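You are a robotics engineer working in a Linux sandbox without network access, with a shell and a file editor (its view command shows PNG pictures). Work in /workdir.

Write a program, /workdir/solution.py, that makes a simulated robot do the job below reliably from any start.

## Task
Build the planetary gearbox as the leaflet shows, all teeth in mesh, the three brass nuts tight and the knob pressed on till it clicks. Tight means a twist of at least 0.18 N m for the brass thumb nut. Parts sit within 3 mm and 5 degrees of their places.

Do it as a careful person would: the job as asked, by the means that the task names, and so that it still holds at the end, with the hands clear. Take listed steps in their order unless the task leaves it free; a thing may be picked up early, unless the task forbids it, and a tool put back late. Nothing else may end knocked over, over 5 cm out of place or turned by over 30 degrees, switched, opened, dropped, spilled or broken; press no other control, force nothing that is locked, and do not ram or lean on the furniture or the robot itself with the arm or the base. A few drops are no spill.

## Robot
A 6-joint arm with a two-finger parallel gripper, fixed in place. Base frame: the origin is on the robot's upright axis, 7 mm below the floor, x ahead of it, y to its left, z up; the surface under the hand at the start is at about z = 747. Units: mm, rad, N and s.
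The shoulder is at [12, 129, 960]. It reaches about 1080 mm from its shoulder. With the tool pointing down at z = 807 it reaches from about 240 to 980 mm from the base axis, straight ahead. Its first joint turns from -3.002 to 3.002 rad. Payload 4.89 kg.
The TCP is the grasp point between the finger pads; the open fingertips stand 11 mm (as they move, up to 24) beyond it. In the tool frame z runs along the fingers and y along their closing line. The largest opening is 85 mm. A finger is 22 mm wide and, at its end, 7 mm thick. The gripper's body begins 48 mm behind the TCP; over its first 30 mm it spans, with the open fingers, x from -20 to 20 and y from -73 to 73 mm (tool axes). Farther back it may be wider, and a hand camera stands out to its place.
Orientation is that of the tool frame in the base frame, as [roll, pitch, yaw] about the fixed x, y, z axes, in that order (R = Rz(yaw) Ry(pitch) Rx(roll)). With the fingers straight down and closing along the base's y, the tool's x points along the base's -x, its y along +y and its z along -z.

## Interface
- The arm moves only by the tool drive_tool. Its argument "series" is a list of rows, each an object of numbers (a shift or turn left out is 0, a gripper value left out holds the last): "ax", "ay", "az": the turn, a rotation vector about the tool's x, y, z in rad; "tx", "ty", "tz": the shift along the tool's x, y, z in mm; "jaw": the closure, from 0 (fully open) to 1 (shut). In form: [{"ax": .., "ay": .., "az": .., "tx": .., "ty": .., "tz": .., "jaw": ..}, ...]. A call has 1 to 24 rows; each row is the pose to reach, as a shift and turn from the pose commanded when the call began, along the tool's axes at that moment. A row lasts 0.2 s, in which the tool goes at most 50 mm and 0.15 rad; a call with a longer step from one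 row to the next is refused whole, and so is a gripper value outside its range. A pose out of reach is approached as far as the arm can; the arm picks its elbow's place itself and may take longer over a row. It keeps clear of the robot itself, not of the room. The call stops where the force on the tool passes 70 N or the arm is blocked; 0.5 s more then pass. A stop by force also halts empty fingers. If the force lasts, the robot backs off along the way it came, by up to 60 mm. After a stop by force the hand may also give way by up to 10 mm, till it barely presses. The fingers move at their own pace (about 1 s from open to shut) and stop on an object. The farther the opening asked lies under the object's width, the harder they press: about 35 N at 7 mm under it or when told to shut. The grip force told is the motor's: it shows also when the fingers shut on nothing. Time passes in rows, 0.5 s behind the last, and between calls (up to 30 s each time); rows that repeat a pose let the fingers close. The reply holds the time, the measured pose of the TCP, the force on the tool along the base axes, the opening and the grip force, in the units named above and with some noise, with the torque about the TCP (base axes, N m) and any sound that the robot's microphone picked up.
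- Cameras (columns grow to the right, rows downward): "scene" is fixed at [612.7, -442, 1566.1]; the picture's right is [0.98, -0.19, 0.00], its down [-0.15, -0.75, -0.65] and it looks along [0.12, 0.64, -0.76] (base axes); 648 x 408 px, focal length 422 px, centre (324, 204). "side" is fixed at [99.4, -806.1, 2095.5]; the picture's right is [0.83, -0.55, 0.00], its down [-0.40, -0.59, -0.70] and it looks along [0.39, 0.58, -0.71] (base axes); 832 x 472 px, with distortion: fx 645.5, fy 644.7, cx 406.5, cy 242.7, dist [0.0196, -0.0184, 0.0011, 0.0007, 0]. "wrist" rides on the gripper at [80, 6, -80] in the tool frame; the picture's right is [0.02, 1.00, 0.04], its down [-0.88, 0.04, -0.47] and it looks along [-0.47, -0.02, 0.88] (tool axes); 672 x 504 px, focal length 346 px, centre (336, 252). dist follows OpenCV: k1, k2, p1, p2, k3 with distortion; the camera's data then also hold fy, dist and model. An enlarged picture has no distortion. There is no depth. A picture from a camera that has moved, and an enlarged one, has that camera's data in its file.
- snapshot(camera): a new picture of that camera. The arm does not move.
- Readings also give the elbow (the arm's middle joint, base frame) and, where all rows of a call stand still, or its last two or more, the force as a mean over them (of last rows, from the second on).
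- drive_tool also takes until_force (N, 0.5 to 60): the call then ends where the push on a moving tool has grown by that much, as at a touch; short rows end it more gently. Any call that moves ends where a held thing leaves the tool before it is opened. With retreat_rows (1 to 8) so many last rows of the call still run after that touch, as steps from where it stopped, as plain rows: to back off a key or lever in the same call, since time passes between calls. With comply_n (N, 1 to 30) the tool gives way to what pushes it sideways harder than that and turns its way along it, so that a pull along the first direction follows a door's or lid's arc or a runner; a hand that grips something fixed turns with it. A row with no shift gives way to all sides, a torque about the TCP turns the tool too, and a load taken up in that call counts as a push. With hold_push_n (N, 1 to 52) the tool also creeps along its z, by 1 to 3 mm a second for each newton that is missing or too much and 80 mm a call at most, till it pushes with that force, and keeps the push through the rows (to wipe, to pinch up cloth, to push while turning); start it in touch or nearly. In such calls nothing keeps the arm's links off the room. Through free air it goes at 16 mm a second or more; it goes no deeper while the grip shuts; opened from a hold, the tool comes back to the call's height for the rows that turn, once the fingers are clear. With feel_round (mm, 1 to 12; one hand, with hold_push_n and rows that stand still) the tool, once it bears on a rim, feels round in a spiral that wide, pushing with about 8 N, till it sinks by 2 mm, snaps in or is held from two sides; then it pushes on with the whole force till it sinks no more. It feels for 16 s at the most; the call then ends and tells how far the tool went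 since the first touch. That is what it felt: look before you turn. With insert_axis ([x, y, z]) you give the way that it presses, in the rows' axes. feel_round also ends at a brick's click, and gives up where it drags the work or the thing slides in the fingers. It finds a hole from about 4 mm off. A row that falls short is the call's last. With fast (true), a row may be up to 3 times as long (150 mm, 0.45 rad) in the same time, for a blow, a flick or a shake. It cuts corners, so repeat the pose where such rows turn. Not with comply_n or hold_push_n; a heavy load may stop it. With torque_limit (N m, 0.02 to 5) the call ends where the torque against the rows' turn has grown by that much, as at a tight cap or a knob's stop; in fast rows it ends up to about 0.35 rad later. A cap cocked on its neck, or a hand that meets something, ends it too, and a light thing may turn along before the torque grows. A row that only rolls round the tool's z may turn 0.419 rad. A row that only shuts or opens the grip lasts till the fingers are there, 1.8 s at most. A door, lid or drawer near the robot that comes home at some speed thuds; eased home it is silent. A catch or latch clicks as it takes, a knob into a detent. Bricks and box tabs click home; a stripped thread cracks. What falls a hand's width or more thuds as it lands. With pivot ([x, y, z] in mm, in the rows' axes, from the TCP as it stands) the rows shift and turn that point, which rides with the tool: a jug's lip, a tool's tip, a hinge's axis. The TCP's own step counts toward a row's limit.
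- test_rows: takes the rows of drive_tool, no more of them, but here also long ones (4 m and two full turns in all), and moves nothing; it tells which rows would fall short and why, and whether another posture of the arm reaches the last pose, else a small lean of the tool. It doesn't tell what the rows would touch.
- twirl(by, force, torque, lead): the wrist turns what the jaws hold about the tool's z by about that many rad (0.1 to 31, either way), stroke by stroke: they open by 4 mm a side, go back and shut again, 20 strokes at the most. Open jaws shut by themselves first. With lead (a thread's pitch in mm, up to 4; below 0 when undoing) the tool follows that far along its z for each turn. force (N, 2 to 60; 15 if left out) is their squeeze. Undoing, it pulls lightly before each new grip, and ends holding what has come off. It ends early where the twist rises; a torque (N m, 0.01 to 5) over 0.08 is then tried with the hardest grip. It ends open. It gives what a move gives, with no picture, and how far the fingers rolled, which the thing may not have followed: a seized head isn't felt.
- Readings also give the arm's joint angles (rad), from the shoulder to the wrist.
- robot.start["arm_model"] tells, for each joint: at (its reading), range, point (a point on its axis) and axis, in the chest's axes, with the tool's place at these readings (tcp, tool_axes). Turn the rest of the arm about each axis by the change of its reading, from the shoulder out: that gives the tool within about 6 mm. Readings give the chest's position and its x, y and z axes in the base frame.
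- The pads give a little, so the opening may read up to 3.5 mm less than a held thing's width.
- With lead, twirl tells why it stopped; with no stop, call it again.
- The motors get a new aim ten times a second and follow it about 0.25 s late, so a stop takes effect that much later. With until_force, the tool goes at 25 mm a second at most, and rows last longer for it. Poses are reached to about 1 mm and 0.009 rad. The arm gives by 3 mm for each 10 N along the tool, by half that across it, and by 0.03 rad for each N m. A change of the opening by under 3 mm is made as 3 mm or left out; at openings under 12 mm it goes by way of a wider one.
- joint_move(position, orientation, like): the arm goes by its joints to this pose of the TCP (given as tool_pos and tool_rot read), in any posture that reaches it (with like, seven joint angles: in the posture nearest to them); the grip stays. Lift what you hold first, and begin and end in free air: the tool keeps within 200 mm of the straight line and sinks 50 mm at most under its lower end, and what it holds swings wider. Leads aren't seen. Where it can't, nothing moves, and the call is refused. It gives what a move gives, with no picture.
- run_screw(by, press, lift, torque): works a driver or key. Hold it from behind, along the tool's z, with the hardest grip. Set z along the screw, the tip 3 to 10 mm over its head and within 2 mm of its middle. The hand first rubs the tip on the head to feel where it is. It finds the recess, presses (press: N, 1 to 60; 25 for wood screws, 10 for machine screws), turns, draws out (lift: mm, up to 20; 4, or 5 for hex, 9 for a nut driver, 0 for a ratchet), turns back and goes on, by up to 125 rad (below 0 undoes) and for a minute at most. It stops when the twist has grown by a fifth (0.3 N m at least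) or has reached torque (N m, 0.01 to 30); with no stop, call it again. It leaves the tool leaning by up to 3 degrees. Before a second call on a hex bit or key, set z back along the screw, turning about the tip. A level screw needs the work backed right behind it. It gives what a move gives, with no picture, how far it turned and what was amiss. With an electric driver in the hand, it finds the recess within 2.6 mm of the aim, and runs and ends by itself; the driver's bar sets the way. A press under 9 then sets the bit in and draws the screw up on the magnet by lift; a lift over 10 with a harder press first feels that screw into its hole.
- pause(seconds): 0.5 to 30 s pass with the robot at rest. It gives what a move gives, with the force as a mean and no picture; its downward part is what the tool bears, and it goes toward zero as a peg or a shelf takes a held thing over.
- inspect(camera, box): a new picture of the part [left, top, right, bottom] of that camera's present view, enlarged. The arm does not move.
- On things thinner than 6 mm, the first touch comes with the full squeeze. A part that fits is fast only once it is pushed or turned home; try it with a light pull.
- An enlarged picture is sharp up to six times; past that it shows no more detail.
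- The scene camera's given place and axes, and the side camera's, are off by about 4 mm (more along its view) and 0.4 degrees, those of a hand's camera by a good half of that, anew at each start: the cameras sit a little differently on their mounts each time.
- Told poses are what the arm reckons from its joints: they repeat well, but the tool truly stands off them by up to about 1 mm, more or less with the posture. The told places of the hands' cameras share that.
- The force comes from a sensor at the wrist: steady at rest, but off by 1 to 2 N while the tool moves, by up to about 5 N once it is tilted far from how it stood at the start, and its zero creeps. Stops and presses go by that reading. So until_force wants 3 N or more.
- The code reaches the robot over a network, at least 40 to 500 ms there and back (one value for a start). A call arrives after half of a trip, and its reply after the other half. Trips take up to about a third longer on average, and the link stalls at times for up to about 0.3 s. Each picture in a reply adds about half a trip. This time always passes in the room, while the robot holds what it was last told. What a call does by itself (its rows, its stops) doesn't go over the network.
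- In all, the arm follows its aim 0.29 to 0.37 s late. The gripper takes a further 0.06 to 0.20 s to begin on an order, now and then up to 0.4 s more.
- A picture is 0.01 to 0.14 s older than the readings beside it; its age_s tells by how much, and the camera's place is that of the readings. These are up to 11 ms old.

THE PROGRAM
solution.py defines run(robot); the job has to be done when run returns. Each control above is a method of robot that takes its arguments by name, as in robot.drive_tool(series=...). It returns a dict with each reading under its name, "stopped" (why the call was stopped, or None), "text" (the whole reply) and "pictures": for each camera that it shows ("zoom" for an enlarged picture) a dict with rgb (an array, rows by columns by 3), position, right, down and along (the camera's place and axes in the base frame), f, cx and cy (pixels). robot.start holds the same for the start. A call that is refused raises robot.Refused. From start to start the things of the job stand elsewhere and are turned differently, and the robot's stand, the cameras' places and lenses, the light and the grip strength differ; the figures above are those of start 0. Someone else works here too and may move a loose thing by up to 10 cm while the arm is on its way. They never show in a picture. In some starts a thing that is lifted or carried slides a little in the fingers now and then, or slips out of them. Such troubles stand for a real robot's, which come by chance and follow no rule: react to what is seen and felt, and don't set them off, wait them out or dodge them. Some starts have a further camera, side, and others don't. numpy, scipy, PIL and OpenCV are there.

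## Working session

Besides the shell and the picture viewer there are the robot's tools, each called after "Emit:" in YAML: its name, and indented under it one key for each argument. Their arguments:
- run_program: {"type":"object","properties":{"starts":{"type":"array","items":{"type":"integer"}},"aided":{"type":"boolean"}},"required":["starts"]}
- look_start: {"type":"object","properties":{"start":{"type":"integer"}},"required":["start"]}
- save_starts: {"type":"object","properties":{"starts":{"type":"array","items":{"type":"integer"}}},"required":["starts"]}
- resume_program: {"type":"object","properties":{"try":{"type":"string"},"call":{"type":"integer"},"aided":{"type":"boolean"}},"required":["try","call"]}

Start 0 reads:
time: 0.0
tool_pos: [531.9, 316.9, 1029.8]
tool_rot: [-3.141, 0.002, -3.14]
contact_force: [0.0, 0.0, 0.0]
moment: [0.0, 0.0, 0.0]
opening: 85.0
grip_force: 0.0
joint angles: [0.354, 0.178, 0.0, 1.669, 1.848, 1.571, 0.353]
elbow: [128.0, 32.9, 1378.2]
chest position: [-0.0, -0.1, 960.0]
chest axes: [[1.0, 0.0, 0.0], [0.0, 1.0, 0.0], [0.0, 0.0, 1.0]]
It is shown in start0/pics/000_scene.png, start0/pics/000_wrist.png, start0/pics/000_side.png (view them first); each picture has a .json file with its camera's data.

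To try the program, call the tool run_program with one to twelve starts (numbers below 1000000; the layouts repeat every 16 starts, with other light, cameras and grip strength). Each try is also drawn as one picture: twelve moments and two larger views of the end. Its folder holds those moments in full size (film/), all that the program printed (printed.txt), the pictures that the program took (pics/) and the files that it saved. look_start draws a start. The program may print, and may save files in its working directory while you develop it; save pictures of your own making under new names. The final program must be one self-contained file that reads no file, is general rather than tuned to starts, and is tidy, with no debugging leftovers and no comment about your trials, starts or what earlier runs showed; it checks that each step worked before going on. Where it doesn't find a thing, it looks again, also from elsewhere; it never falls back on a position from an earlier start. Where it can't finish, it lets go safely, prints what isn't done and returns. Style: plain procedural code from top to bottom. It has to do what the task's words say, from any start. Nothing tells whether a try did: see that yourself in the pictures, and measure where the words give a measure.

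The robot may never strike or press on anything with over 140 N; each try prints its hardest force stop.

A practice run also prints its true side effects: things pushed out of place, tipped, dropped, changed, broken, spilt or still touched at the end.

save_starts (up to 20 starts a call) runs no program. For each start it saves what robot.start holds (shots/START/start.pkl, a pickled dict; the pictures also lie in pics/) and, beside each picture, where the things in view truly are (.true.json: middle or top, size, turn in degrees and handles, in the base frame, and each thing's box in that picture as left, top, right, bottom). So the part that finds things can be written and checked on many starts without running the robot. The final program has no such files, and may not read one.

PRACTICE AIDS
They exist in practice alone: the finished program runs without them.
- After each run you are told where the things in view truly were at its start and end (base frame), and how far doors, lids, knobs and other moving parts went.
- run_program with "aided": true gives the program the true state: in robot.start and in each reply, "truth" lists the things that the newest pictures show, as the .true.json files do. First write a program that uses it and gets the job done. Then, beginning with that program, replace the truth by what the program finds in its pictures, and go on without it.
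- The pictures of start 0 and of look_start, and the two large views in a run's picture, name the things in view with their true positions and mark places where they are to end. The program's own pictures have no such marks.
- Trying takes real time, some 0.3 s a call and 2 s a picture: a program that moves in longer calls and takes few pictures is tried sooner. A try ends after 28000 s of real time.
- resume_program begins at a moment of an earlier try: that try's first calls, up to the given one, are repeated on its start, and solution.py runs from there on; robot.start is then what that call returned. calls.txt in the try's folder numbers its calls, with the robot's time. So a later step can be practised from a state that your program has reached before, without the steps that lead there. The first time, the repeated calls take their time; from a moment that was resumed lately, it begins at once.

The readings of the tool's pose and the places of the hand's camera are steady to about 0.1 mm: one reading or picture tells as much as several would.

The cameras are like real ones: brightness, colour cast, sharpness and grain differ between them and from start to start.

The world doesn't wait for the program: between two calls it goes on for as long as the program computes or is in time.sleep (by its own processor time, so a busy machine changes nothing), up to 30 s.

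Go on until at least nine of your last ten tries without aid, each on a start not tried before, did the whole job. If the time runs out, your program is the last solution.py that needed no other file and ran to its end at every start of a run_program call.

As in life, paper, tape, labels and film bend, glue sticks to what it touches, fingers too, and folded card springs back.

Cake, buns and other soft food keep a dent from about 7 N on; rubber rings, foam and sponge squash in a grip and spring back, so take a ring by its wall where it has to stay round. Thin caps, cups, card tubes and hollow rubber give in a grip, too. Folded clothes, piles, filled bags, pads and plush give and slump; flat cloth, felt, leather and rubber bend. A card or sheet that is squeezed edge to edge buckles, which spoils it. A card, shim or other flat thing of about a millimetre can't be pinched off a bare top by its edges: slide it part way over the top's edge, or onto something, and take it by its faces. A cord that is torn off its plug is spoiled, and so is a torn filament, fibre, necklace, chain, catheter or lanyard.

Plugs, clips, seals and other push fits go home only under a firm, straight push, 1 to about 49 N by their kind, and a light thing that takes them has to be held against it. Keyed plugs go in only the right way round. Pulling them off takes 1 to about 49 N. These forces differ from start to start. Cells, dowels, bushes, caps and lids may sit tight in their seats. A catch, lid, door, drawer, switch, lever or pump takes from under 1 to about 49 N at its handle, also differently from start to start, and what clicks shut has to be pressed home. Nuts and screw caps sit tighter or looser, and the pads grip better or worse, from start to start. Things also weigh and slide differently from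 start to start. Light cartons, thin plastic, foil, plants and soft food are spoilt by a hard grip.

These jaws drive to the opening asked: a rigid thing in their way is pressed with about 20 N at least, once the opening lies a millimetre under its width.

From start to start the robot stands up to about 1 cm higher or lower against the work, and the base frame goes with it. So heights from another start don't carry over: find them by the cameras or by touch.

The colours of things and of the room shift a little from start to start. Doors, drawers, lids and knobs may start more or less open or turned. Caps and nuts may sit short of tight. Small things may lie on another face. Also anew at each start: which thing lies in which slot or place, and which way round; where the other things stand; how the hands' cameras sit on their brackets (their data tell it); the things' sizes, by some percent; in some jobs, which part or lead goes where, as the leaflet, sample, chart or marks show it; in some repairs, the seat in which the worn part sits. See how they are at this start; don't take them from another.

```bash
cd /workdir; ls -laR . | head -50; cat start0/pics/*.json; nproc; free -g; python3 -c "import cv2, scipy, numpy; print(cv2.__version__, scipy.__version__, numpy.__version__)"
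```

```text
.:
total 16
drwxr-xr-x  4 agent agent 4096 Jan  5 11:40 .
drwxr-xr-x 22 root  root  4096 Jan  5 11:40 ..
drwxr-xr-x  2 agent agent 4096 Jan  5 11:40 pics
drwxr-xr-x  3 agent agent 4096 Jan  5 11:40 start0

./pics:
total 8
drwxr-xr-x 2 agent agent 4096 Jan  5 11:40 .
drwxr-xr-x 4 agent agent 4096 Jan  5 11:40 ..

./start0:
total 12
drwxr-xr-x 3 agent agent 4096 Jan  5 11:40 .
drwxr-xr-x 4 agent agent 4096 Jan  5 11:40 ..
drwxr-xr-x 2 agent agent 4096 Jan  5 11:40 pics

./start0/pics:
total 1560
drwxr-xr-x 2 agent agent   4096 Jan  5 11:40 .
drwxr-xr-x 3 agent agent   4096 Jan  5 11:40 ..
-rw-r--r-- 1 agent agent    196 Jan  1  1970 000_scene.json
-rw-r--r-- 1 agent agent 490982 Jan  1  1970 000_scene.png
-rw-r--r-- 1 agent agent    273 Jan  1  1970 000_side.json
-rw-r--r-- 1 agent agent 659614 Jan  1  1970 000_side.png
-rw-r--r-- 1 agent agent    195 Jan  1  1970 000_wrist.json
-rw-r--r-- 1 agent agent 419374 Jan  1  1970 000_wrist.png
{"position": [612.7, -442.0, 1566.1], "right": [0.9815, -0.1915, 0.0], "down": [-0.1457, -0.7469, -0.6487], "along": [0.1242, 0.6367, -0.761], "f": 421.8, "cx": 324.0, "cy": 204.0, "age_s": 0.048}{"position": [99.4, -806.1, 2095.5], "right": [0.8323, -0.5543, 0.0], "down": [-0.396, -0.5946, -0.6997], "along": [0.3878, 0.5824, -0.7144], "f": 645.5, "cx": 406.5, "cy": 242.7, "fy": 644.7, "dist": [0.0196, -0.0184, 0.0011, 0.0007, 0], "model": "radial", "age_s": 0.029}{"position": [453.4, 322.6, 1111.0], "right": [-0.025, 0.999, -0.0359], "down": [0.8809, 0.039, 0.4717], "along": [0.4726, -0.0198, -0.8811], "f": 345.9, "cx": 336.0, "cy": 252.0, "age_s": 0.013}2
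               total        used        free      shared  buff/cache   available
Mem:               3           0           3           0           0           3
Swap:              0           0           0
4.12.0 1.16.1 2.3.5
```

View /workdir/start0/pics/000_scene.png

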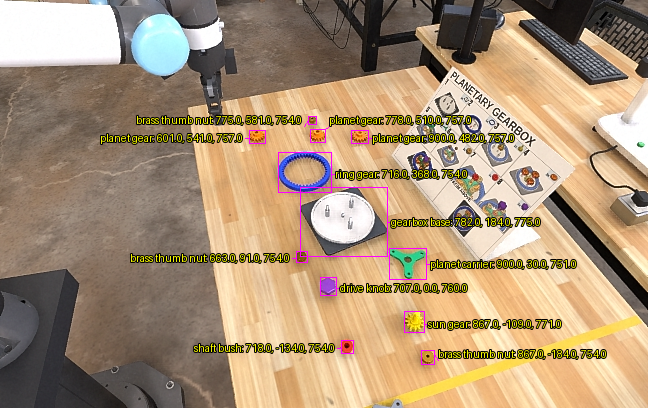

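View /workdir/start0/pics/000_wrist.png

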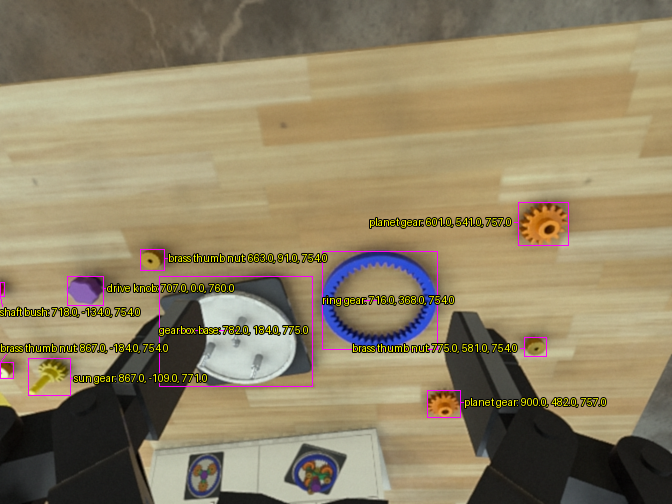

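View /workdir/start0/pics/000_side.png

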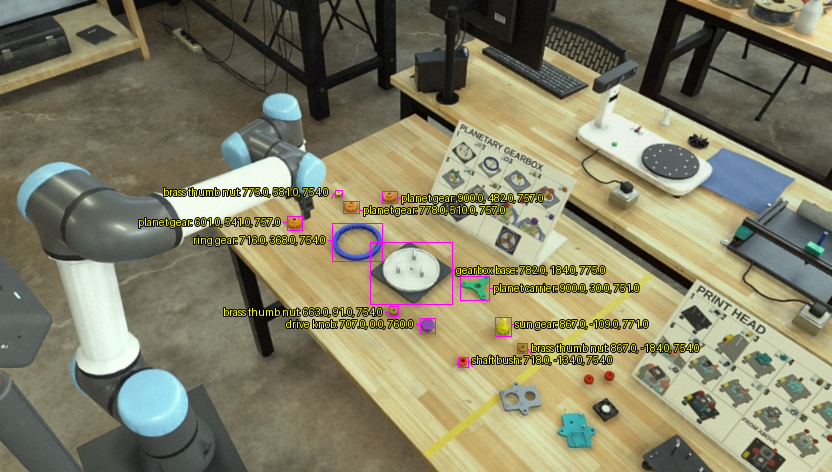

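Emit:
save_starts:
  starts: [0,1,2,3,4,5,6,7,8,9,10,11,12,13,14,15]

```text
shots/0: start.pkl, pics/000_scene.true.json, pics/000_wrist.true.json, pics/000_side.true.json
shots/1: start.pkl, pics/000_scene.true.json, pics/000_wrist.true.json, pics/000_side.true.json
shots/2: start.pkl, pics/000_scene.true.json, pics/000_wrist.true.json, pics/000_side.true.json
shots/3: start.pkl, pics/000_scene.true.json, pics/000_wrist.true.json, pics/000_side.true.json
shots/4: start.pkl, pics/000_scene.true.json, pics/000_wrist.true.json, pics/000_side.true.json
shots/5: start.pkl, pics/000_scene.true.json, pics/000_wrist.true.json, pics/000_side.true.json
shots/6: start.pkl, pics/000_scene.true.json, pics/000_wrist.true.json, pics/000_side.true.json
shots/7: start.pkl, pics/000_scene.true.json, pics/000_wrist.true.json, pics/000_side.true.json
shots/8: start.pkl, pics/000_scene.true.json, pics/000_wrist.true.json, pics/000_side.true.json
shots/9: start.pkl, pics/000_scene.true.json, pics/000_wrist.true.json, pics/000_side.true.json
shots/10: start.pkl, pics/000_scene.true.json, pics/000_wrist.true.json, pics/000_side.true.json
shots/11: start.pkl, pics/000_scene.true.json, pics/000_wrist.true.json, pics/000_side.true.json
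shots/12: start.pkl, pics/000_scene.true.json, pics/000_wrist.true.json, pics/000_side.true.json
shots/13: start.pkl, pics/000_scene.true.json, pics/000_wrist.true.json, pics/000_side.true.json
shots/14: start.pkl, pics/000_scene.true.json, pics/000_wrist.true.json, pics/000_side.true.json
shots/15: start.pkl, pics/000_scene.true.json, pics/000_wrist.true.json, pics/000_side.true.json
```

```bash
cd /workdir; cat > solution.py <<'EOF'
import numpy as np
from PIL import Image
def run(robot):
    s = robot.start
    for k, v in s.items():
        if k != 'pictures':
            print(k, v)
    r = robot.inspect(camera='scene', box=[385, 60, 585, 260])
    print(r.keys(), r['text'])
    print({k: (v.shape if k == 'rgb' else v) for k, v in r['pictures']['zoom'].items()})
    robot.inspect(camera='scene', box=[420, 70, 520, 160])
    robot.inspect(camera='scene', box=[480, 110, 580, 200])
    robot.inspect(camera='scene', box=[390, 130, 490, 220])
    robot.inspect(camera='scene', box=[440, 170, 540, 260])
    robot.inspect(camera='scene', box=[290, 175, 398, 265])
    robot.inspect(camera='wrist', box=[150, 260, 320, 400])
    robot.inspect(camera='wrist', box=[310, 240, 450, 360])
    robot.inspect(camera='wrist', box=[490, 180, 602, 264])
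EOF
```

```text
(no output)
```

Emit:
run_program:
  starts: [0]
  aided: true

```text
start 0: the program ran to its end; ended at 3 s after 9 calls; force stops 0; side effects: none; picture: runs/002_start0/film.png
truly, at the start (base frame, mm): gearbox base middle [782.0, 184.0, 775.0], turned -166.0 degrees; ring gear middle [716.0, 368.0, 754.0], turned -80.0 degrees; sun gear middle [867.0, -109.0, 771.0], turned 48.0 degrees; planet gear middle [900.0, 482.0, 757.0], turned 95.0 degrees; planet gear middle [601.0, 541.0, 757.0], turned 101.0 degrees; planet gear middle [778.0, 510.0, 757.0], turned 169.0 degrees; planet carrier middle [900.0, 30.0, 751.0], turned 165.0 degrees; shaft bush middle [718.0, -134.0, 754.0], turned 102.0 degrees; brass thumb nut middle [775.0, 581.0, 754.0], turned 39.0 degrees; brass thumb nut middle [663.0, 91.0, 754.0], turned -145.0 degrees; brass thumb nut middle [867.0, -184.0, 754.0], turned 35.0 degrees; drive knob middle [707.0, 0.0, 760.0], turned 141.0 degrees
truly, at the end (base frame, mm): gearbox base middle [782.0, 184.0, 775.0], turned -166.0 degrees; ring gear middle [716.0, 368.0, 754.0], turned -80.0 degrees; sun gear middle [867.0, -109.0, 771.0], turned 48.0 degrees; planet gear middle [900.0, 482.0, 757.0], turned 95.0 degrees; planet gear middle [601.0, 541.0, 757.0], turned 101.0 degrees; planet gear middle [778.0, 510.0, 757.0], turned 169.0 degrees; planet carrier middle [900.0, 30.0, 751.0], turned 165.0 degrees; shaft bush middle [718.0, -134.0, 754.0], turned 102.0 degrees; brass thumb nut middle [775.0, 581.0, 754.0], turned 39.0 degrees; brass thumb nut middle [663.0, 91.0, 754.0], turned -145.0 degrees; brass thumb nut middle [867.0, -184.0, 754.0], turned 35.0 degrees; drive knob middle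 [707.0, 0.0, 760.0], turned 141.0 degrees
09.0, 771.0], 'size': [39.0, 39.0, 48.0], 'yaw': 48.0, 'tilt': 0, 'foot_top_z': [747.0, 794.0]}, {'name': 'planet gear', 'centre': [900.0, 482.0, 757.0], 'size': [47.0, 47.0, 21.0], 'yaw': 95.0, 'tilt': 0, 'foot_top_z': [747.0, 768.0]}, {'name': 'planet gear', 'centre': [601.0, 541.0, 757.0], 'size': [47.0, 47.0, 21.0], 'yaw': 101.0, 'tilt': 0, 'foot_top_z': [747.0, 768.0]}, {'name': 'planet gear', 'centre': [778.0, 510.0, 757.0], 'size': [47.0, 47.0, 21.0], 'yaw': 169.0, 'tilt': 0, 'foot_top_z': [747.0, 768.0]}, {'name': 'planet carrier', 'centre': [900.0, 30.0, 751.0], 'size': [85.0, 76.0, 8.0], 'yaw': 165.0, 'tilt': 0, 'foot_top_z': [747.0, 754.0]}, {'name': 'shaft bush', 'centre': [718.0, -134.0, 754.0], 'size': [24.0, 24.0, 14.0], 'yaw': 102.0, 'tilt': 0, 'foot_top_z': [747.0, 761.0]}, {'name': 'brass thumb nut', 'centre': [775.0, 581.0, 754.0], 'size': [24.0, 24.0, 15.0], 'yaw': 39.0, 'tilt': 0, 'foot_top_z': [747.0, 762.0]}, {'name': 'brass thumb nut', 'centre': [663.0, 91.0, 754.0], 'size': [24.0, 24.0, 15.0], 'yaw': -145.0, 'tilt': 0, 'foot_top_z': [747.0, 762.0]}, {'name': 'brass thumb nut', 'centre': [867.0, -184.0, 754.0], 'size': [24.0, 24.0, 15.0], 'yaw': 35.0, 'tilt': 0, 'foot_top_z': [747.0, 762.0]}, {'name': 'drive knob', 'centre': [707.0, 0.0, 760.0], 'size': [37.0, 36.0, 25.0], 'yaw': 141.0, 'tilt': 0, 'foot_top_z': [747.0, 772.0]}]
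arm_model {'at': [0.3536, 0.17715, 0.0, 1.66906, 1.84778, 1.57132, 0.35238], 'range': [[-2.96706, 2.96706], [-1.65806, 1.95477], [0.0, 0.0], [0.03491, 2.86234], [-1.15192, 4.76475], [-2.96706, 2.96706], [-3.05433, 3.05433]], 'point': [[60.0, 0.0, 0.0], [12.2, 129.5, 0.0], [12.2, 129.5, 0.0], [127.9, 32.5, 418.3], [481.8, 163.1, 311.7], [437.8, 282.3, 311.7], [531.8, 316.9, 211.9]], 'axis': [[0.0, 0.0, 1.0], [-0.3462, 0.9381, 0.0], [0.0, 0.0, 0.0], [-0.3462, 0.9381, 0.0], [0.3462, -0.9381, 0.0], [-0.9381, -0.3462, -0.0015], [0.0016, 0.0, -1.0]], 'slides': [False, False, False, False, False, False, False], 'tcp': [532.0, 316.9, 69.9], 'tool_axes': [[-1.0, -0.0012, -0.0016], [-0.0012, 1.0, 0.0], [0.0016, 0.0, -1.0]]}
dict_keys(['stopped', 'text', '2.04 times; it has an f, cx and cy of its own', 'truth', 'pictures']) 2.04 times; it has an f, cx and cy of its own
{'position': array([ 612.7, -442. , 1566.1]), 'right': array([ 0.9815, -0.1915,  0.    ]), 'down': array([-0.1457, -0.7469, -0.6487]), 'along': array([ 0.1242,  0.6367, -0.761 ]), 'f': 860.5, 'cx': -4.4, 'cy': 293.8, 'age_s': 0.044, 'rgb': (408, 648, 3)}
```

```bash
cd /workdir; ls -R runs | head -60; cat runs/002_start0/printed.txt | head -c 3500; echo; cat runs/002_start0/calls.txt; cat shots/0/pics/000_scene.true.json; ls shots/*/pics | head -40
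```

```text
runs:
002_start0

runs/002_start0:
calls.txt
film
film.png
pics
printed.txt
solution.py

runs/002_start0/film:
00_0s.png
01_0s.png
02_0s.png
03_0s.png
04_0s.png
05_0s.png
06_3s.png
07_3s.png
08_3s.png
09_3s.png
10_3s.png
11_3s.png

runs/002_start0/pics:
000_scene.json
000_scene.png
000_side.json
000_side.png
000_wrist.json
000_wrist.png
001_zoom.json
001_zoom.png
002_zoom.json
002_zoom.png
003_zoom.json
003_zoom.png
004_zoom.json
004_zoom.png
005_zoom.json
005_zoom.png
006_zoom.json
006_zoom.png
007_zoom.json
007_zoom.png
008_zoom.json
008_zoom.png
009_zoom.json
009_zoom.png
stopped None
text time: 0.0
tool_pos: [531.9, 316.9, 1029.8]
tool_rot: [-3.141, 0.002, -3.14]
contact_force: [0.0, 0.0, 0.0]
moment: [0.0, 0.0, 0.0]
opening: 85.0
grip_force: 0.0
joint angles: [0.354, 0.178, 0.0, 1.669, 1.848, 1.571, 0.353]
elbow: [128.0, 32.9, 1378.2]
chest position: [-0.0, -0.1, 960.0]
chest axes: [[1.0, 0.0, 0.0], [0.0, 1.0, 0.0], [0.0, 0.0, 1.0]]
time 0.0
tool_pos [531.9, 316.9, 1029.8]
tool_rot [-3.141, 0.002, -3.14]
contact_force [0.0, 0.0, 0.0]
moment [0.0, 0.0, 0.0]
opening 85.0
grip_force 0.0
joint angles [0.354, 0.178, 0.0, 1.669, 1.848, 1.571, 0.353]
elbow [128.0, 32.9, 1378.2]
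chest position [-0.0, -0.1, 960.0]
chest axes [[1.0, 0.0, 0.0], [0.0, 1.0, 0.0], [0.0, 0.0, 1.0]]
truth [{'name': 'gearbox base', 'centre': [782.0, 184.0, 775.0], 'size': [166.0, 166.0, 56.0], 'yaw': -166.0, 'tilt': 0, 'foot_top_z': [747.0, 803.0]}, {'name': 'ring gear', 'centre': [716.0, 368.0, 754.0], 'size': [143.0, 143.0, 14.0], 'yaw': -80.0, 'tilt': 0, 'foot_top_z': [747.0, 761.0]}, {'name': 'sun gear', 'centre': [867.0, -109.0, 771.0], 'size': [39.0, 39.0, 48.0], 'yaw': 48.0, 'tilt': 0, 'foot_top_z': [747.0, 794.0]}, {'name': 'planet gear', 'centre': [900.0, 482.0, 757.0], 'size': [47.0, 47.0, 21.0], 'yaw': 95.0, 'tilt': 0, 'foot_top_z': [747.0, 768.0]}, {'name': 'planet gear', 'centre': [601.0, 541.0, 757.0], 'size': [47.0, 47.0, 21.0], 'yaw': 101.0, 'tilt': 0, 'foot_top_z': [747.0, 768.0]}, {'name': 'planet gear', 'centre': [778.0, 510.0, 757.0], 'size': [47.0, 47.0, 21.0], 'yaw': 169.0, 'tilt': 0, 'foot_top_z': [747.0, 768.0]}, {'name': 'planet carrier', 'centre': [900.0, 30.0, 751.0], 'size': [85.0, 76.0, 8.0], 'yaw': 165.0, 'tilt': 0, 'foot_top_z': [747.0, 754.0]}, {'name': 'shaft bush', 'centre': [718.0, -134.0, 754.0], 'size': [24.0, 24.0, 14.0], 'yaw': 102.0, 'tilt': 0, 'foot_top_z': [747.0, 761.0]}, {'name': 'brass thumb nut', 'centre': [775.0, 581.0, 754.0], 'size': [24.0, 24.0, 15.0], 'yaw': 39.0, 'tilt': 0, 'foot_top_z': [747.0, 762.0]}, {'name': 'brass thumb nut', 'centre': [663.0, 91.0, 754.0], 'size': [24.0, 24.0, 15.0], 'yaw': -145.0, 'tilt': 0, 'foot_top_z': [747.0, 762.0]}, {'name': 'brass thumb nut', 'centre': [867.0, -184.0, 754.0], 'size': [24.0, 24.0, 15.0], 'yaw': 35.0, 'tilt': 0, 'foot_top_z': [747.0, 762.0]}, {'name': 'drive knob', 'centre': [707.0, 0.0, 760.0], 'size': [37.0, 36.0, 25.0], 'yaw': 141.0, 'tilt': 0, 'foot_top_z': [747.0, 772.0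]}]
arm_model {'at': [0.3536, 0.17715, 0.0, 1.66906, 1.84778, 1.57132, 0.35238], 'range': [[-2.96706, 2.96706], [-1.65806, 1.95477], [0.0, 0.0], [0.03491, 2.86234], [-1.15192, 4.76475], [-2.96706, 2.96706], [-3.05433, 3.05433]], 'point': [[60.0, 0.0, 0.0], [12.2, 129.5, 0.0], [12.2, 129.5, 0.0], [127.9, 32.5, 418.3], [481.8, 163.1, 311.7], [437.8, 282.3, 311.7], [531.8, 316.9, 211.9]], 'axis': [[0.0, 0.0, 1.0], [-0.3462, 0.9381, 0.0], [0.0, 0.0, 0.0], [-0.3462, 0.9381, 0.0], [0.3462, -0.9381, 0.0], [-0.9381, -0.3462, -0.0015], [0.0016, 0.0, -1.0]], 'slides': [False, False, False, False, False, False, False], 'tcp': [532.0, 316.9, 69.9], 'tool_axes': [[-1.0, -0.0012, -0.0016], [-0.0012, 1.0, 0.0], [0.0016, 0.0, -1.0]]}
dict_keys(['stopped', 'text', '2.04 times; it has an f, cx and cy of its own', 'truth', 'pictures']) 2.04 times; it has an f, cx and cy of its own
{'position': array([ 612.7, -442. , 1566.1]), 'right': array([ 0.9815, -0.1915,  0.    ]), 'down': array([-0.1457, -0.7469, -0.6487]), 'along': array([ 0.1242,  0.6367, -0.761 ]), 'f': 860.5, 'cx': -4.4, 'cy': 
1 0.1 s inspect
2 0.4 s inspect
3 0.7 s inspect
4 1.0 s inspect
5 1.3 s inspect
6 1.6 s inspect
7 1.9 s inspect
8 2.2 s inspect
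9 2.5 s inspect
{"time_s": 0.0, "things": [{"name": "gearbox base", "centre": [782.0, 184.0, 775.0], "size": [166.0, 166.0, 56.0], "yaw": -166.0, "tilt": 0, "foot_top_z": [747.0, 803.0], "box": [300, 187, 387, 256]}, {"name": "ring gear", "centre": [716.0, 368.0, 754.0], "size": [143.0, 143.0, 14.0], "yaw": -80.0, "tilt": 0, "foot_top_z": [747.0, 761.0], "box": [278, 152, 331, 192]}, {"name": "sun gear", "centre": [867.0, -109.0, 771.0], "size": [39.0, 39.0, 48.0], "yaw": 48.0, "tilt": 0, "foot_top_z": [747.0, 794.0], "box": [404, 311, 424, 332]}, {"name": "planet gear", "centre": [900.0, 482.0, 757.0], "size": [47.0, 47.0, 21.0], "yaw": 95.0, "tilt": 0, "foot_top_z": [747.0, 768.0], "box": [351, 130, 368, 143]}, {"name": "planet gear", "centre": [601.0, 541.0, 757.0], "size": [47.0, 47.0, 21.0], "yaw": 101.0, "tilt": 0, "foot_top_z": [747.0, 768.0], "box": [249, 130, 265, 143]}, {"name": "planet gear", "centre": [778.0, 510.0, 757.0], "size": [47.0, 47.0, 21.0], "yaw": 169.0, "tilt": 0, "foot_top_z": [747.0, 768.0], "box": [310, 129, 325, 142]}, {"name": "planet carrier", "centre": [900.0, 30.0, 751.0], "size": [85.0, 76.0, 8.0], "yaw": 165.0, "tilt": 0, "foot_top_z": [747.0, 754.0], "box": [389, 248, 426, 279]}, {"name": "shaft bush", "centre": [718.0, -134.0, 754.0], "size": [24.0, 24.0, 14.0], "yaw": 102.0, "tilt": 0, "foot_top_z": [747.0, 761.0], "box": [341, 340, 353, 353]}, {"name": "brass thumb nut", "centre": [775.0, 581.0, 754.0], "size": [24.0, 24.0, 15.0], "yaw": 39.0, "tilt": 0, "foot_top_z": [747.0, 762.0], "box": [308, 116, 316, 124]}, {"name": "brass thumb nut", "centre": [663.0, 91.0, 754.0], "size": [24.0, 24.0, 15.0], "yaw": -145.0, "tilt": 0, "foot_top_z": [747.0, 762.0], "box": [296, 251, 307, 262]}, {"name": "brass thumb nut", "centre": [867.0, -184.0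, 754.0], "size": [24.0, 24.0, 15.0], "yaw": 35.0, "tilt": 0, "foot_top_z": [747.0, 762.0], "box": [421, 350, 434, 364]}, {"name": "drive knob", "centre": [707.0, 0.0, 760.0], "size": [37.0, 36.0, 25.0], "yaw": 141.0, "tilt": 0, "foot_top_z": [747.0, 772.0], "box": [320, 277, 336, 295]}]}shots/0/pics:
000_scene.json
000_scene.png
000_scene.true.json
000_side.json
000_side.png
000_side.true.json
000_wrist.json
000_wrist.png
000_wrist.true.json

shots/1/pics:
000_scene.json
000_scene.png
000_scene.true.json
000_side.json
000_side.png
000_side.true.json
000_wrist.json
000_wrist.png
000_wrist.true.json

shots/10/pics:
000_scene.json
000_scene.png
000_scene.true.json
000_side.json
000_side.png
000_side.true.json
000_wrist.json
000_wrist.png
000_wrist.true.json

shots/11/pics:
000_scene.json
000_scene.png
000_scene.true.json
000_side.json
000_side.png
000_side.true.json
```

```bash
cd /workdir; mkdir -p tmp; cat > mont.py <<'EOF'
import sys
from PIL import Image
def mont(files, out, cols=2, scale=1.0):
    ims=[Image.open(f).convert('RGB') if isinstance(f,str) else Image.fromarray(f) for f in files]
    if scale!=1: ims=[i.resize((int(i.width*scale),int(i.height*scale)),Image.LANCZOS) for i in ims]
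    w=max(i.width for i in ims);h=max(i.height for i in ims)
    rows=(len(ims)+cols-1)//cols
    M=Image.new('RGB',(w*cols,h*rows))
    for k,i in enumerate(ims): M.paste(i,((k%cols)*w,(k//cols)*h))
    M.save(out)
if __name__=='__main__':
    mont(sys.argv[4:],sys.argv[1],int(sys.argv[2]),float(sys.argv[3]))
EOF
python3 mont.py tmp/a.png 2 1 runs/002_start0/pics/00[1-6]_zoom.png; python3 mont.py tmp/b.png 2 1 runs/002_start0/pics/00[7-9]_zoom.png
python3 - <<'EOF'
import json,glob,pickle
for s in range(16):
    T={}
    t=json.load(open(f'shots/{s}/pics/000_scene.true.json'))['things']
    st=pickle.load(open(f'shots/{s}/start.pkl','rb'))
    print(s, st['tool_pos'], st['tool_rot'], st['chest position'], list(st['pictures']), st['pictures']['scene']['position'])
    for x in t: print('    ',x['name'],x['centre'],x['size'],x['yaw'],x['tilt'],x['foot_top_z'], {k:v for k,v in x.items() if k not in('name','centre','size','yaw','tilt','foot_top_z','box')} or '') if s<3 or x['name']=='gearbox base' or x['tilt'] else None
    print('   n',len(t), 'x',min(x['centre'][0] for x in t),max(x['centre'][0] for x in t),'y',min(x['centre'][1] for x in t),max(x['centre'][1] for x in t), 'r', max(round((x['centre'][0]**2+x['centre'][1]**2)**.5) for x in t))
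EOF
```

```text
0 [531.9, 316.9, 1029.8] [-3.141, 0.002, -3.14] [-0.0, -0.1, 960.0] ['scene', 'wrist', 'side'] [ 612.7 -442.  1566.1]
     gearbox base [782.0, 184.0, 775.0] [166.0, 166.0, 56.0] -166.0 0 [747.0, 803.0] 
     ring gear [716.0, 368.0, 754.0] [143.0, 143.0, 14.0] -80.0 0 [747.0, 761.0] 
     sun gear [867.0, -109.0, 771.0] [39.0, 39.0, 48.0] 48.0 0 [747.0, 794.0] 
     planet gear [900.0, 482.0, 757.0] [47.0, 47.0, 21.0] 95.0 0 [747.0, 768.0] 
     planet gear [601.0, 541.0, 757.0] [47.0, 47.0, 21.0] 101.0 0 [747.0, 768.0] 
     planet gear [778.0, 510.0, 757.0] [47.0, 47.0, 21.0] 169.0 0 [747.0, 768.0] 
     planet carrier [900.0, 30.0, 751.0] [85.0, 76.0, 8.0] 165.0 0 [747.0, 754.0] 
     shaft bush [718.0, -134.0, 754.0] [24.0, 24.0, 14.0] 102.0 0 [747.0, 761.0] 
     brass thumb nut [775.0, 581.0, 754.0] [24.0, 24.0, 15.0] 39.0 0 [747.0, 762.0] 
     brass thumb nut [663.0, 91.0, 754.0] [24.0, 24.0, 15.0] -145.0 0 [747.0, 762.0] 
     brass thumb nut [867.0, -184.0, 754.0] [24.0, 24.0, 15.0] 35.0 0 [747.0, 762.0] 
     drive knob [707.0, 0.0, 760.0] [37.0, 36.0, 25.0] 141.0 0 [747.0, 772.0] 
   n 12 x 601.0 900.0 y -184.0 581.0 r 1021
1 [438.3, -312.2, 1035.9] [3.141, 0.0, 3.141] [0.1, -0.1, 960.1] ['scene', 'wrist', 'side'] [ 114.1  730.7 1561.7]
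     gearbox base [812.0, 226.0, 777.0] [188.0, 188.0, 64.0] 11.0 0 [745.0, 808.0] 
     ring gear [742.0, 509.0, 753.0] [162.0, 162.0, 16.0] -164.0 0 [745.0, 761.0] 
     sun gear [951.0, 53.0, 772.0] [44.0, 44.0, 54.0] -87.0 0 [745.0, 799.0] 
     planet gear [635.0, 400.0, 757.0] [53.0, 54.0, 23.0] -46.0 0 [745.0, 768.0] 
     planet gear [928.0, 552.0, 757.0] [53.0, 54.0, 23.0] -45.0 0 [745.0, 768.0] 
     planet gear [645.0, -48.0, 757.0] [53.0, 54.0, 23.0] 180.0 0 [745.0, 768.0] 
     planet carrier [960.0, -116.0, 749.0] [96.0, 86.0, 9.0] 17.0 0 [745.0, 753.0] 
     shaft bush [823.0, 649.0, 753.0] [28.0, 28.0, 16.0] -8.0 0 [745.0, 761.0] 
     brass thumb nut [862.0, 13.0, 753.0] [27.0, 27.0, 17.0] 26.0 0 [745.0, 762.0] 
     brass thumb nut [827.0, -84.0, 753.0] [27.0, 27.0, 17.0] 166.0 0 [745.0, 762.0] 
     brass thumb nut [634.0, 529.0, 753.0] [27.0, 27.0, 17.0] -141.0 0 [745.0, 762.0] 
     drive knob [578.0, 298.0, 759.0] [42.0, 41.0, 29.0] 68.0 0 [745.0, 774.0] 
     extruder cover [767.0, -265.0, 751.0] [76.0, 77.0, 13.0] -69.0 0 [745.0, 758.0] 
   n 13 x 578.0 960.0 y -265.0 649.0 r 1080
2 [584.1, 81.3, 1087.0] [-3.14, 0.002, -3.142] [0.1, -0.1, 960.0] ['scene', 'wrist', 'side'] [ 288.1  835.  1449. ]
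     gearbox base [771.0, 107.0, 774.0] [167.0, 167.0, 56.0] -82.0 0 [746.0, 803.0] 
     ring gear [803.0, 325.0, 753.0] [144.0, 144.0, 14.0] -76.0 0 [746.0, 760.0] 
     sun gear [661.0, -236.0, 770.0] [39.0, 39.0, 48.0] -159.0 0 [746.0, 794.0] 
     planet gear [498.0, -25.0, 757.0] [47.0, 48.0, 21.0] -81.0 0 [746.0, 767.0] 
     planet gear [653.0, 383.0, 757.0] [47.0, 48.0, 21.0] -10.0 0 [746.0, 767.0] 
     planet gear [858.0, -260.0, 757.0] [47.0, 48.0, 21.0] -114.0 0 [746.0, 767.0] 
     planet carrier [779.0, -110.0, 750.0] [85.0, 76.0, 8.0] 100.0 0 [746.0, 754.0] 
     shaft bush [573.0, -31.0, 753.0] [25.0, 25.0, 14.0] 117.0 0 [746.0, 760.0] 
     brass thumb nut [473.0, 289.0, 754.0] [24.0, 24.0, 15.0] 16.0 0 [746.0, 761.0] 
     brass thumb nut [647.0, 95.0, 754.0] [24.0, 24.0, 15.0] 176.0 0 [746.0, 761.0] 
     brass thumb nut [645.0, 296.0, 754.0] [24.0, 24.0, 15.0] 96.0 0 [746.0, 761.0] 
     drive knob [960.0, 382.0, 759.0] [37.0, 36.0, 26.0] -137.0 0 [746.0, 772.0] 
   n 12 x 473.0 960.0 y -260.0 383.0 r 1033
3 [606.1, 8.6, 989.0] [-3.141, 0.0, -3.141] [0.2, -0.1, 959.9] ['scene', 'wrist', 'side'] [ 276.2  664.8 1653.2]
     gearbox base [631.0, 152.0, 767.0] [164.0, 164.0, 55.0] -178.0 0 [740.0, 795.0] 
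   n 14 x 472.0 1023.0 y -335.0 519.0 r 1024
4 [444.2, -330.5, 1082.1] [-3.141, 0.0, 3.141] [0.0, 0.2, 960.0] ['scene', 'wrist', 'side'] [ 394.2  661.3 1470.5]
     gearbox base [606.0, -25.0, 770.0] [168.0, 168.0, 57.0] 165.0 0 [742.0, 799.0] 
   n 15 x 468.0 821.0 y -567.0 391.0 r 839
5 [379.7, 327.3, 1087.5] [3.141, 0.0, -3.142] [-0.2, -0.0, 960.0] ['scene', 'wrist', 'side'] [ 325.7 -581.  1370.6]
     gearbox base [676.0, 144.0, 777.0] [181.0, 181.0, 61.0] -97.0 0 [746.0, 808.0] 
   n 12 x 426.0 805.0 y -203.0 492.0 r 912
6 [549.9, 108.4, 1027.2] [3.141, 0.002, 3.141] [0.1, -0.2, 959.9] ['scene', 'wrist', 'side'] [ 145.5  895.6 1507.3]
     gearbox base [748.0, 210.0, 763.0] [185.0, 185.0, 63.0] -74.0 0 [731.0, 794.0] 
   n 12 x 540.0 872.0 y -130.0 642.0 r 942
7 [402.1, -232.2, 1040.6] [3.14, 0.0, 3.136] [-0.1, 0.1, 959.9] ['scene', 'wrist', 'side'] [ 310.1  559.6 1546.2]
     gearbox base [733.0, 73.0, 766.0] [171.0, 171.0, 58.0] -100.0 0 [737.0, 795.0] 
   n 13 x 597.0 903.0 y -400.0 374.0 r 959
8 [560.4, 3.0, 1028.4] [-3.141, 0.002, -3.141] [0.2, 0.0, 960.0] ['scene', 'wrist', 'side'] [ 256.4  804.  1532.2]
     gearbox base [700.0, 155.0, 776.0] [170.0, 170.0, 58.0] -1.0 0 [747.0, 805.0] 
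   n 12 x 414.0 969.0 y -278.0 451.0 r 1034
9 [559.6, 18.1, 1010.3] [-3.142, -0.002, -3.141] [0.0, -0.1, 959.9] ['scene', 'wrist', 'side'] [ 282.2  992.4 1509.6]
     gearbox base [811.0, 17.0, 761.0] [169.0, 169.0, 57.0] -85.0 0 [732.0, 789.0] 
     brass thumb nut [785.0, -314.0, 740.0] [24.0, 24.0, 15.0] -169.0 7 [731.0, 750.0] 
   n 12 x 608.0 1015.0 y -314.0 373.0 r 1051
10 [397.0, 209.3, 1014.3] [3.141, 0.0, 3.141] [0.1, 0.0, 959.8] ['scene', 'wrist', 'side'] [ 281.5 -541.3 1441.7]
     gearbox base [768.0, 119.0, 768.0] [183.0, 183.0, 62.0] -96.0 0 [737.0, 799.0] 
   n 12 x 510.0 838.0 y -201.0 471.0 r 924
11 [526.0, -83.7, 1054.2] [3.141, 0.0, 3.142] [-0.0, 0.1, 960.1] ['scene', 'wrist', 'side'] [  21.9  905.3 1428.3]
     gearbox base [676.0, 265.0, 761.0] [183.0, 183.0, 62.0] 102.0 0 [730.0, 792.0] 
   n 15 x 467.0 753.0 y -385.0 728.0 r 910
12 [400.6, 188.3, 1024.3] [3.142, 0.0, -3.141] [0.1, -0.1, 959.9] ['scene', 'wrist', 'side'] [ 576.2 -490.2 1537.2]
     gearbox base [848.0, 64.0, 771.0] [181.0, 181.0, 61.0] -156.0 0 [740.0, 801.0] 
   n 12 x 598.0 1074.0 y -244.0 510.0 r 1104
13 [456.8, -293.4, 1025.4] [-3.141, 0.0, 3.141] [0.0, 0.0, 960.0] ['scene', 'wrist', 'side'] [ 348.2 1029.4 1909.6]
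     gearbox base [733.0, 172.0, 764.0] [171.0, 171.0, 58.0] 152.0 0 [735.0, 793.0] 
   n 16 x 441.0 946.0 y -465.0 573.0 r 1106
14 [583.7, 193.3, 991.1] [-3.141, 0.0, 3.141] [-0.0, -0.1, 959.9] ['scene', 'wrist', 'side'] [ 332.3 -935.7 1618.4]
     gearbox base [680.0, 28.0, 766.0] [177.0, 177.0, 60.0] -76.0 0 [736.0, 796.0] 
   n 12 x 459.0 868.0 y -287.0 433.0 r 901
15 [522.1, -317.4, 1064.9] [3.142, 0.0, 3.142] [-0.2, 0.1, 960.0] ['scene', 'wrist', 'side'] [ 305.   646.1 1629. ]
     gearbox base [773.0, 65.0, 766.0] [164.0, 164.0, 56.0] -164.0 0 [739.0, 794.0] 
   n 15 x 544.0 859.0 y -607.0 498.0 r 929
```

View /workdir/tmp/a.png

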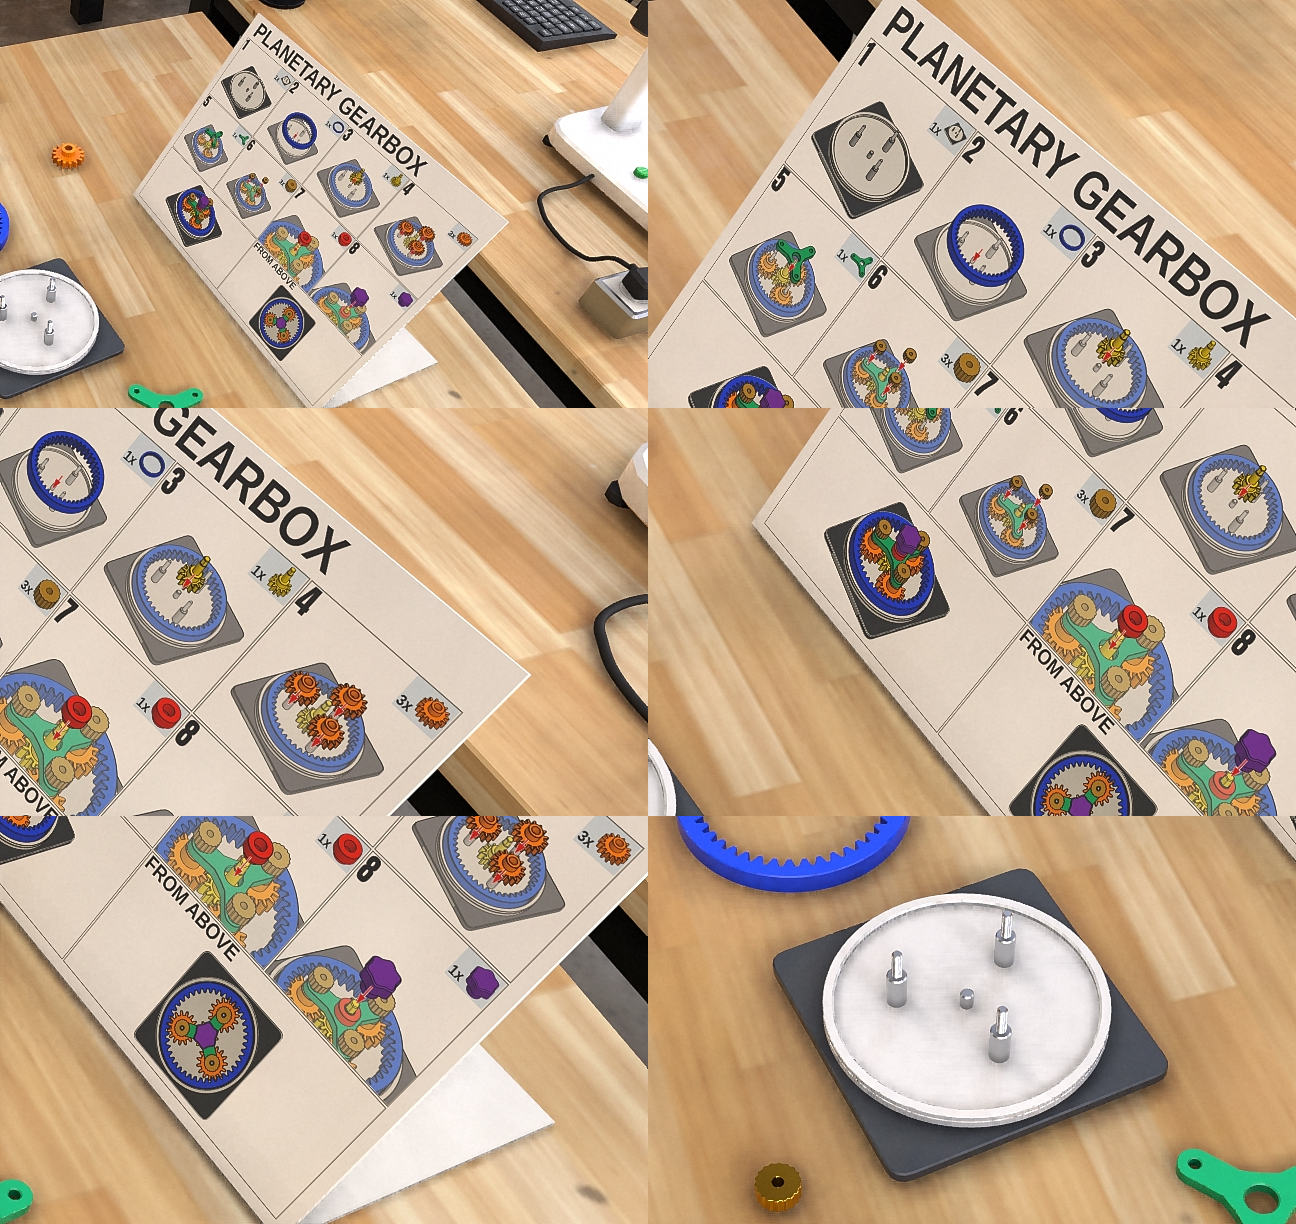

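View /workdir/tmp/b.png

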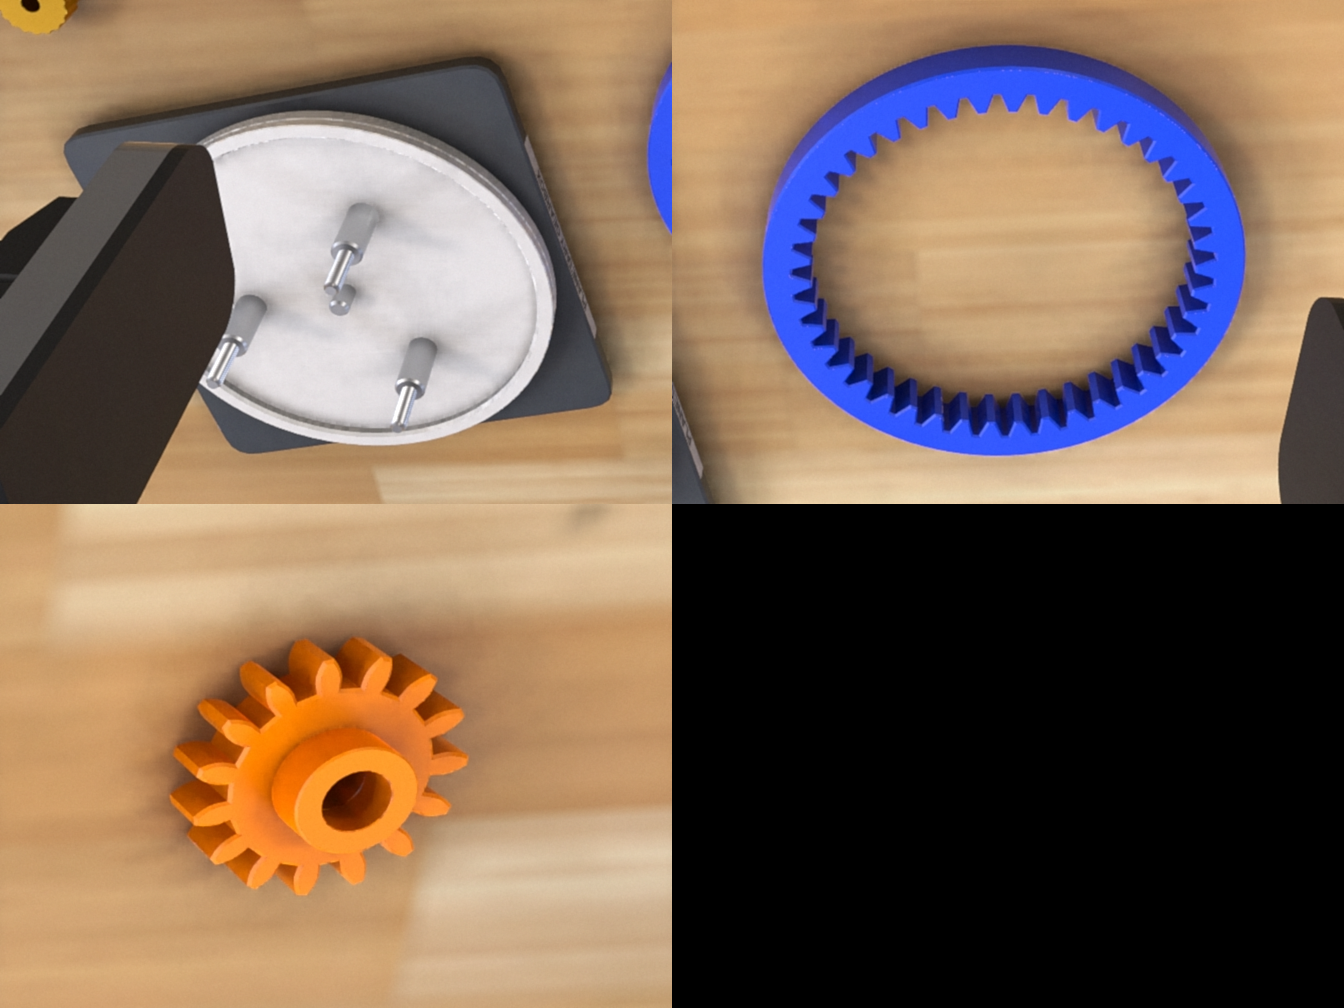

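```bash
cd /workdir; python3 - <<'EOF'
import pickle
from mont import mont
ims=[pickle.load(open(f'shots/{s}/start.pkl','rb'))['pictures']['scene']['rgb'] for s in range(16)]
print([i.shape for i in ims])
mont(ims[:8],'tmp/a.png',2); mont(ims[8:],'tmp/b.png',2)
for s in range(16):
    st=pickle.load(open(f'shots/{s}/start.pkl','rb'))
    from scipy.spatial.transform import Rotation as Ro
    import numpy as np
    R=Ro.from_euler('xyz',st['tool_rot']).as_matrix()
    w=st['pictures']['wrist']
    print(s, (R.T@(w['position']-np.array(st['tool_pos']))).round(1), (R.T@w['along']).round(3), (R.T@w['right']).round(3), {k:v for k,v in w.items() if k in('f','cx','cy','fy','dist','model')}, w['rgb'].shape)
    w=st['pictures']['scene']
    print('      ',{k:v for k,v in w.items() if k in('f','cx','cy','fy','dist','model')})
EOF
```

```text
[(408, 648, 3), (408, 648, 3), (408, 648, 3), (408, 648, 3), (408, 648, 3), (408, 648, 3), (408, 648, 3), (408, 648, 3), (408, 648, 3), (408, 648, 3), (408, 648, 3), (408, 648, 3), (408, 648, 3), (408, 648, 3), (408, 648, 3), (408, 648, 3)]
0 [ 78.3   5.8 -81.4] [-0.471 -0.02   0.882] [0.023 0.999 0.035] {'f': 345.9, 'cx': 336.0, 'cy': 252.0} (504, 672, 3)
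       {'f': 421.8, 'cx': 324.0, 'cy': 204.0}
1 [ 74.2   4.1 -82.4] [-0.485 -0.055  0.873] [-0.004  0.998  0.06 ] {'f': 330.0, 'cx': 336.0, 'cy': 252.0} (504, 672, 3)
       {'f': 508.2, 'cx': 324.0, 'cy': 204.0}
2 [ 82.3  -1.7 -85.8] [-0.465 -0.029  0.885] [0.033 0.998 0.05 ] {'f': 373.0, 'cx': 336.0, 'cy': 252.0} (504, 672, 3)
       {'f': 559.9, 'cx': 324.0, 'cy': 204.0}
3 [ 76.7   5.2 -80.8] [-0.366  0.052  0.929] [ 0.015  0.999 -0.05 ] {'f': 346.2, 'cx': 336.0, 'cy': 252.0} (504, 672, 3)
       {'f': 492.1, 'cx': 324.0, 'cy': 204.0}
4 [ 82.    0.8 -86.4] [-0.378  0.04   0.925] [ 0.038  0.999 -0.027] {'f': 379.1, 'cx': 336.0, 'cy': 252.0} (504, 672, 3)
       {'f': 427.7, 'cx': 324.0, 'cy': 204.0}
5 [ 76.3  -1.6 -82.5] [-0.455 -0.067  0.888] [-0.1    0.995  0.024] {'f': 319.3, 'cx': 336.0, 'cy': 252.0} (504, 672, 3)
       {'f': 489.1, 'cx': 324.0, 'cy': 204.0}
6 [ 77.7   5.6 -85.9] [-0.405 -0.024  0.914] [0.027 0.999 0.038] {'f': 377.5, 'cx': 336.0, 'cy': 252.0} (504, 672, 3)
       {'f': 409.6, 'cx': 324.0, 'cy': 204.0}
7 [ 79.3   5.8 -83.1] [-0.363  0.013  0.932] [-0.035  0.999 -0.027] {'f': 338.8, 'cx': 336.0, 'cy': 252.0} (504, 672, 3)
       {'f': 421.2, 'cx': 324.0, 'cy': 204.0}
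8 [ 74.2   5.2 -86. ] [-0.439  0.05   0.897] [ 0.058  0.998 -0.028] {'f': 365.1, 'cx': 336.0, 'cy': 252.0} (504, 672, 3)
       {'f': 535.7, 'cx': 324.0, 'cy': 204.0}
9 [ 78.   -3.9 -85. ] [-0.364 -0.011  0.931] [-0.068  0.998 -0.015] {'f': 382.1, 'cx': 336.0, 'cy': 252.0} (504, 672, 3)
       {'f': 560.5, 'cx': 324.0, 'cy': 204.0}
10 [ 74.    1.5 -81.4] [-0.425 -0.001  0.905] [0.026 1.    0.013] {'f': 321.6, 'cx': 336.0, 'cy': 252.0} (504, 672, 3)
       {'f': 530.7, 'cx': 324.0, 'cy': 204.0}
11 [ 75.3  -0.8 -82.5] [-0.409 -0.001  0.912] [0.042 0.999 0.02 ] {'f': 368.7, 'cx': 336.0, 'cy': 252.0} (504, 672, 3)
       {'f': 446.6, 'cx': 324.0, 'cy': 204.0}
12 [ 79.6  -0.2 -84. ] [-0.38  -0.05   0.923] [-0.056  0.998  0.031] {'f': 320.4, 'cx': 336.0, 'cy': 252.0} (504, 672, 3)
       {'f': 415.0, 'cx': 324.0, 'cy': 204.0}
13 [ 82.8  -4.8 -87.9] [-0.44   0.01   0.898] [-0.071  0.996 -0.045] {'f': 336.4, 'cx': 336.0, 'cy': 252.0} (504, 672, 3)
       {'f': 560.5, 'cx': 324.0, 'cy': 204.0}
14 [ 75.4  -0.4 -86.6] [-0.375 -0.012  0.927] [-0.047  0.999 -0.006] {'f': 344.7, 'cx': 336.0, 'cy': 252.0} (504, 672, 3)
       {'f': 560.5, 'cx': 324.0, 'cy': 204.0}
15 [ 73.2  -0.2 -82.2] [-0.374  0.057  0.926] [ 0.075  0.997 -0.031] {'f': 366.2, 'cx': 336.0, 'cy': 252.0} (504, 672, 3)
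       {'f': 427.0, 'cx': 324.0, 'cy': 204.0}
```

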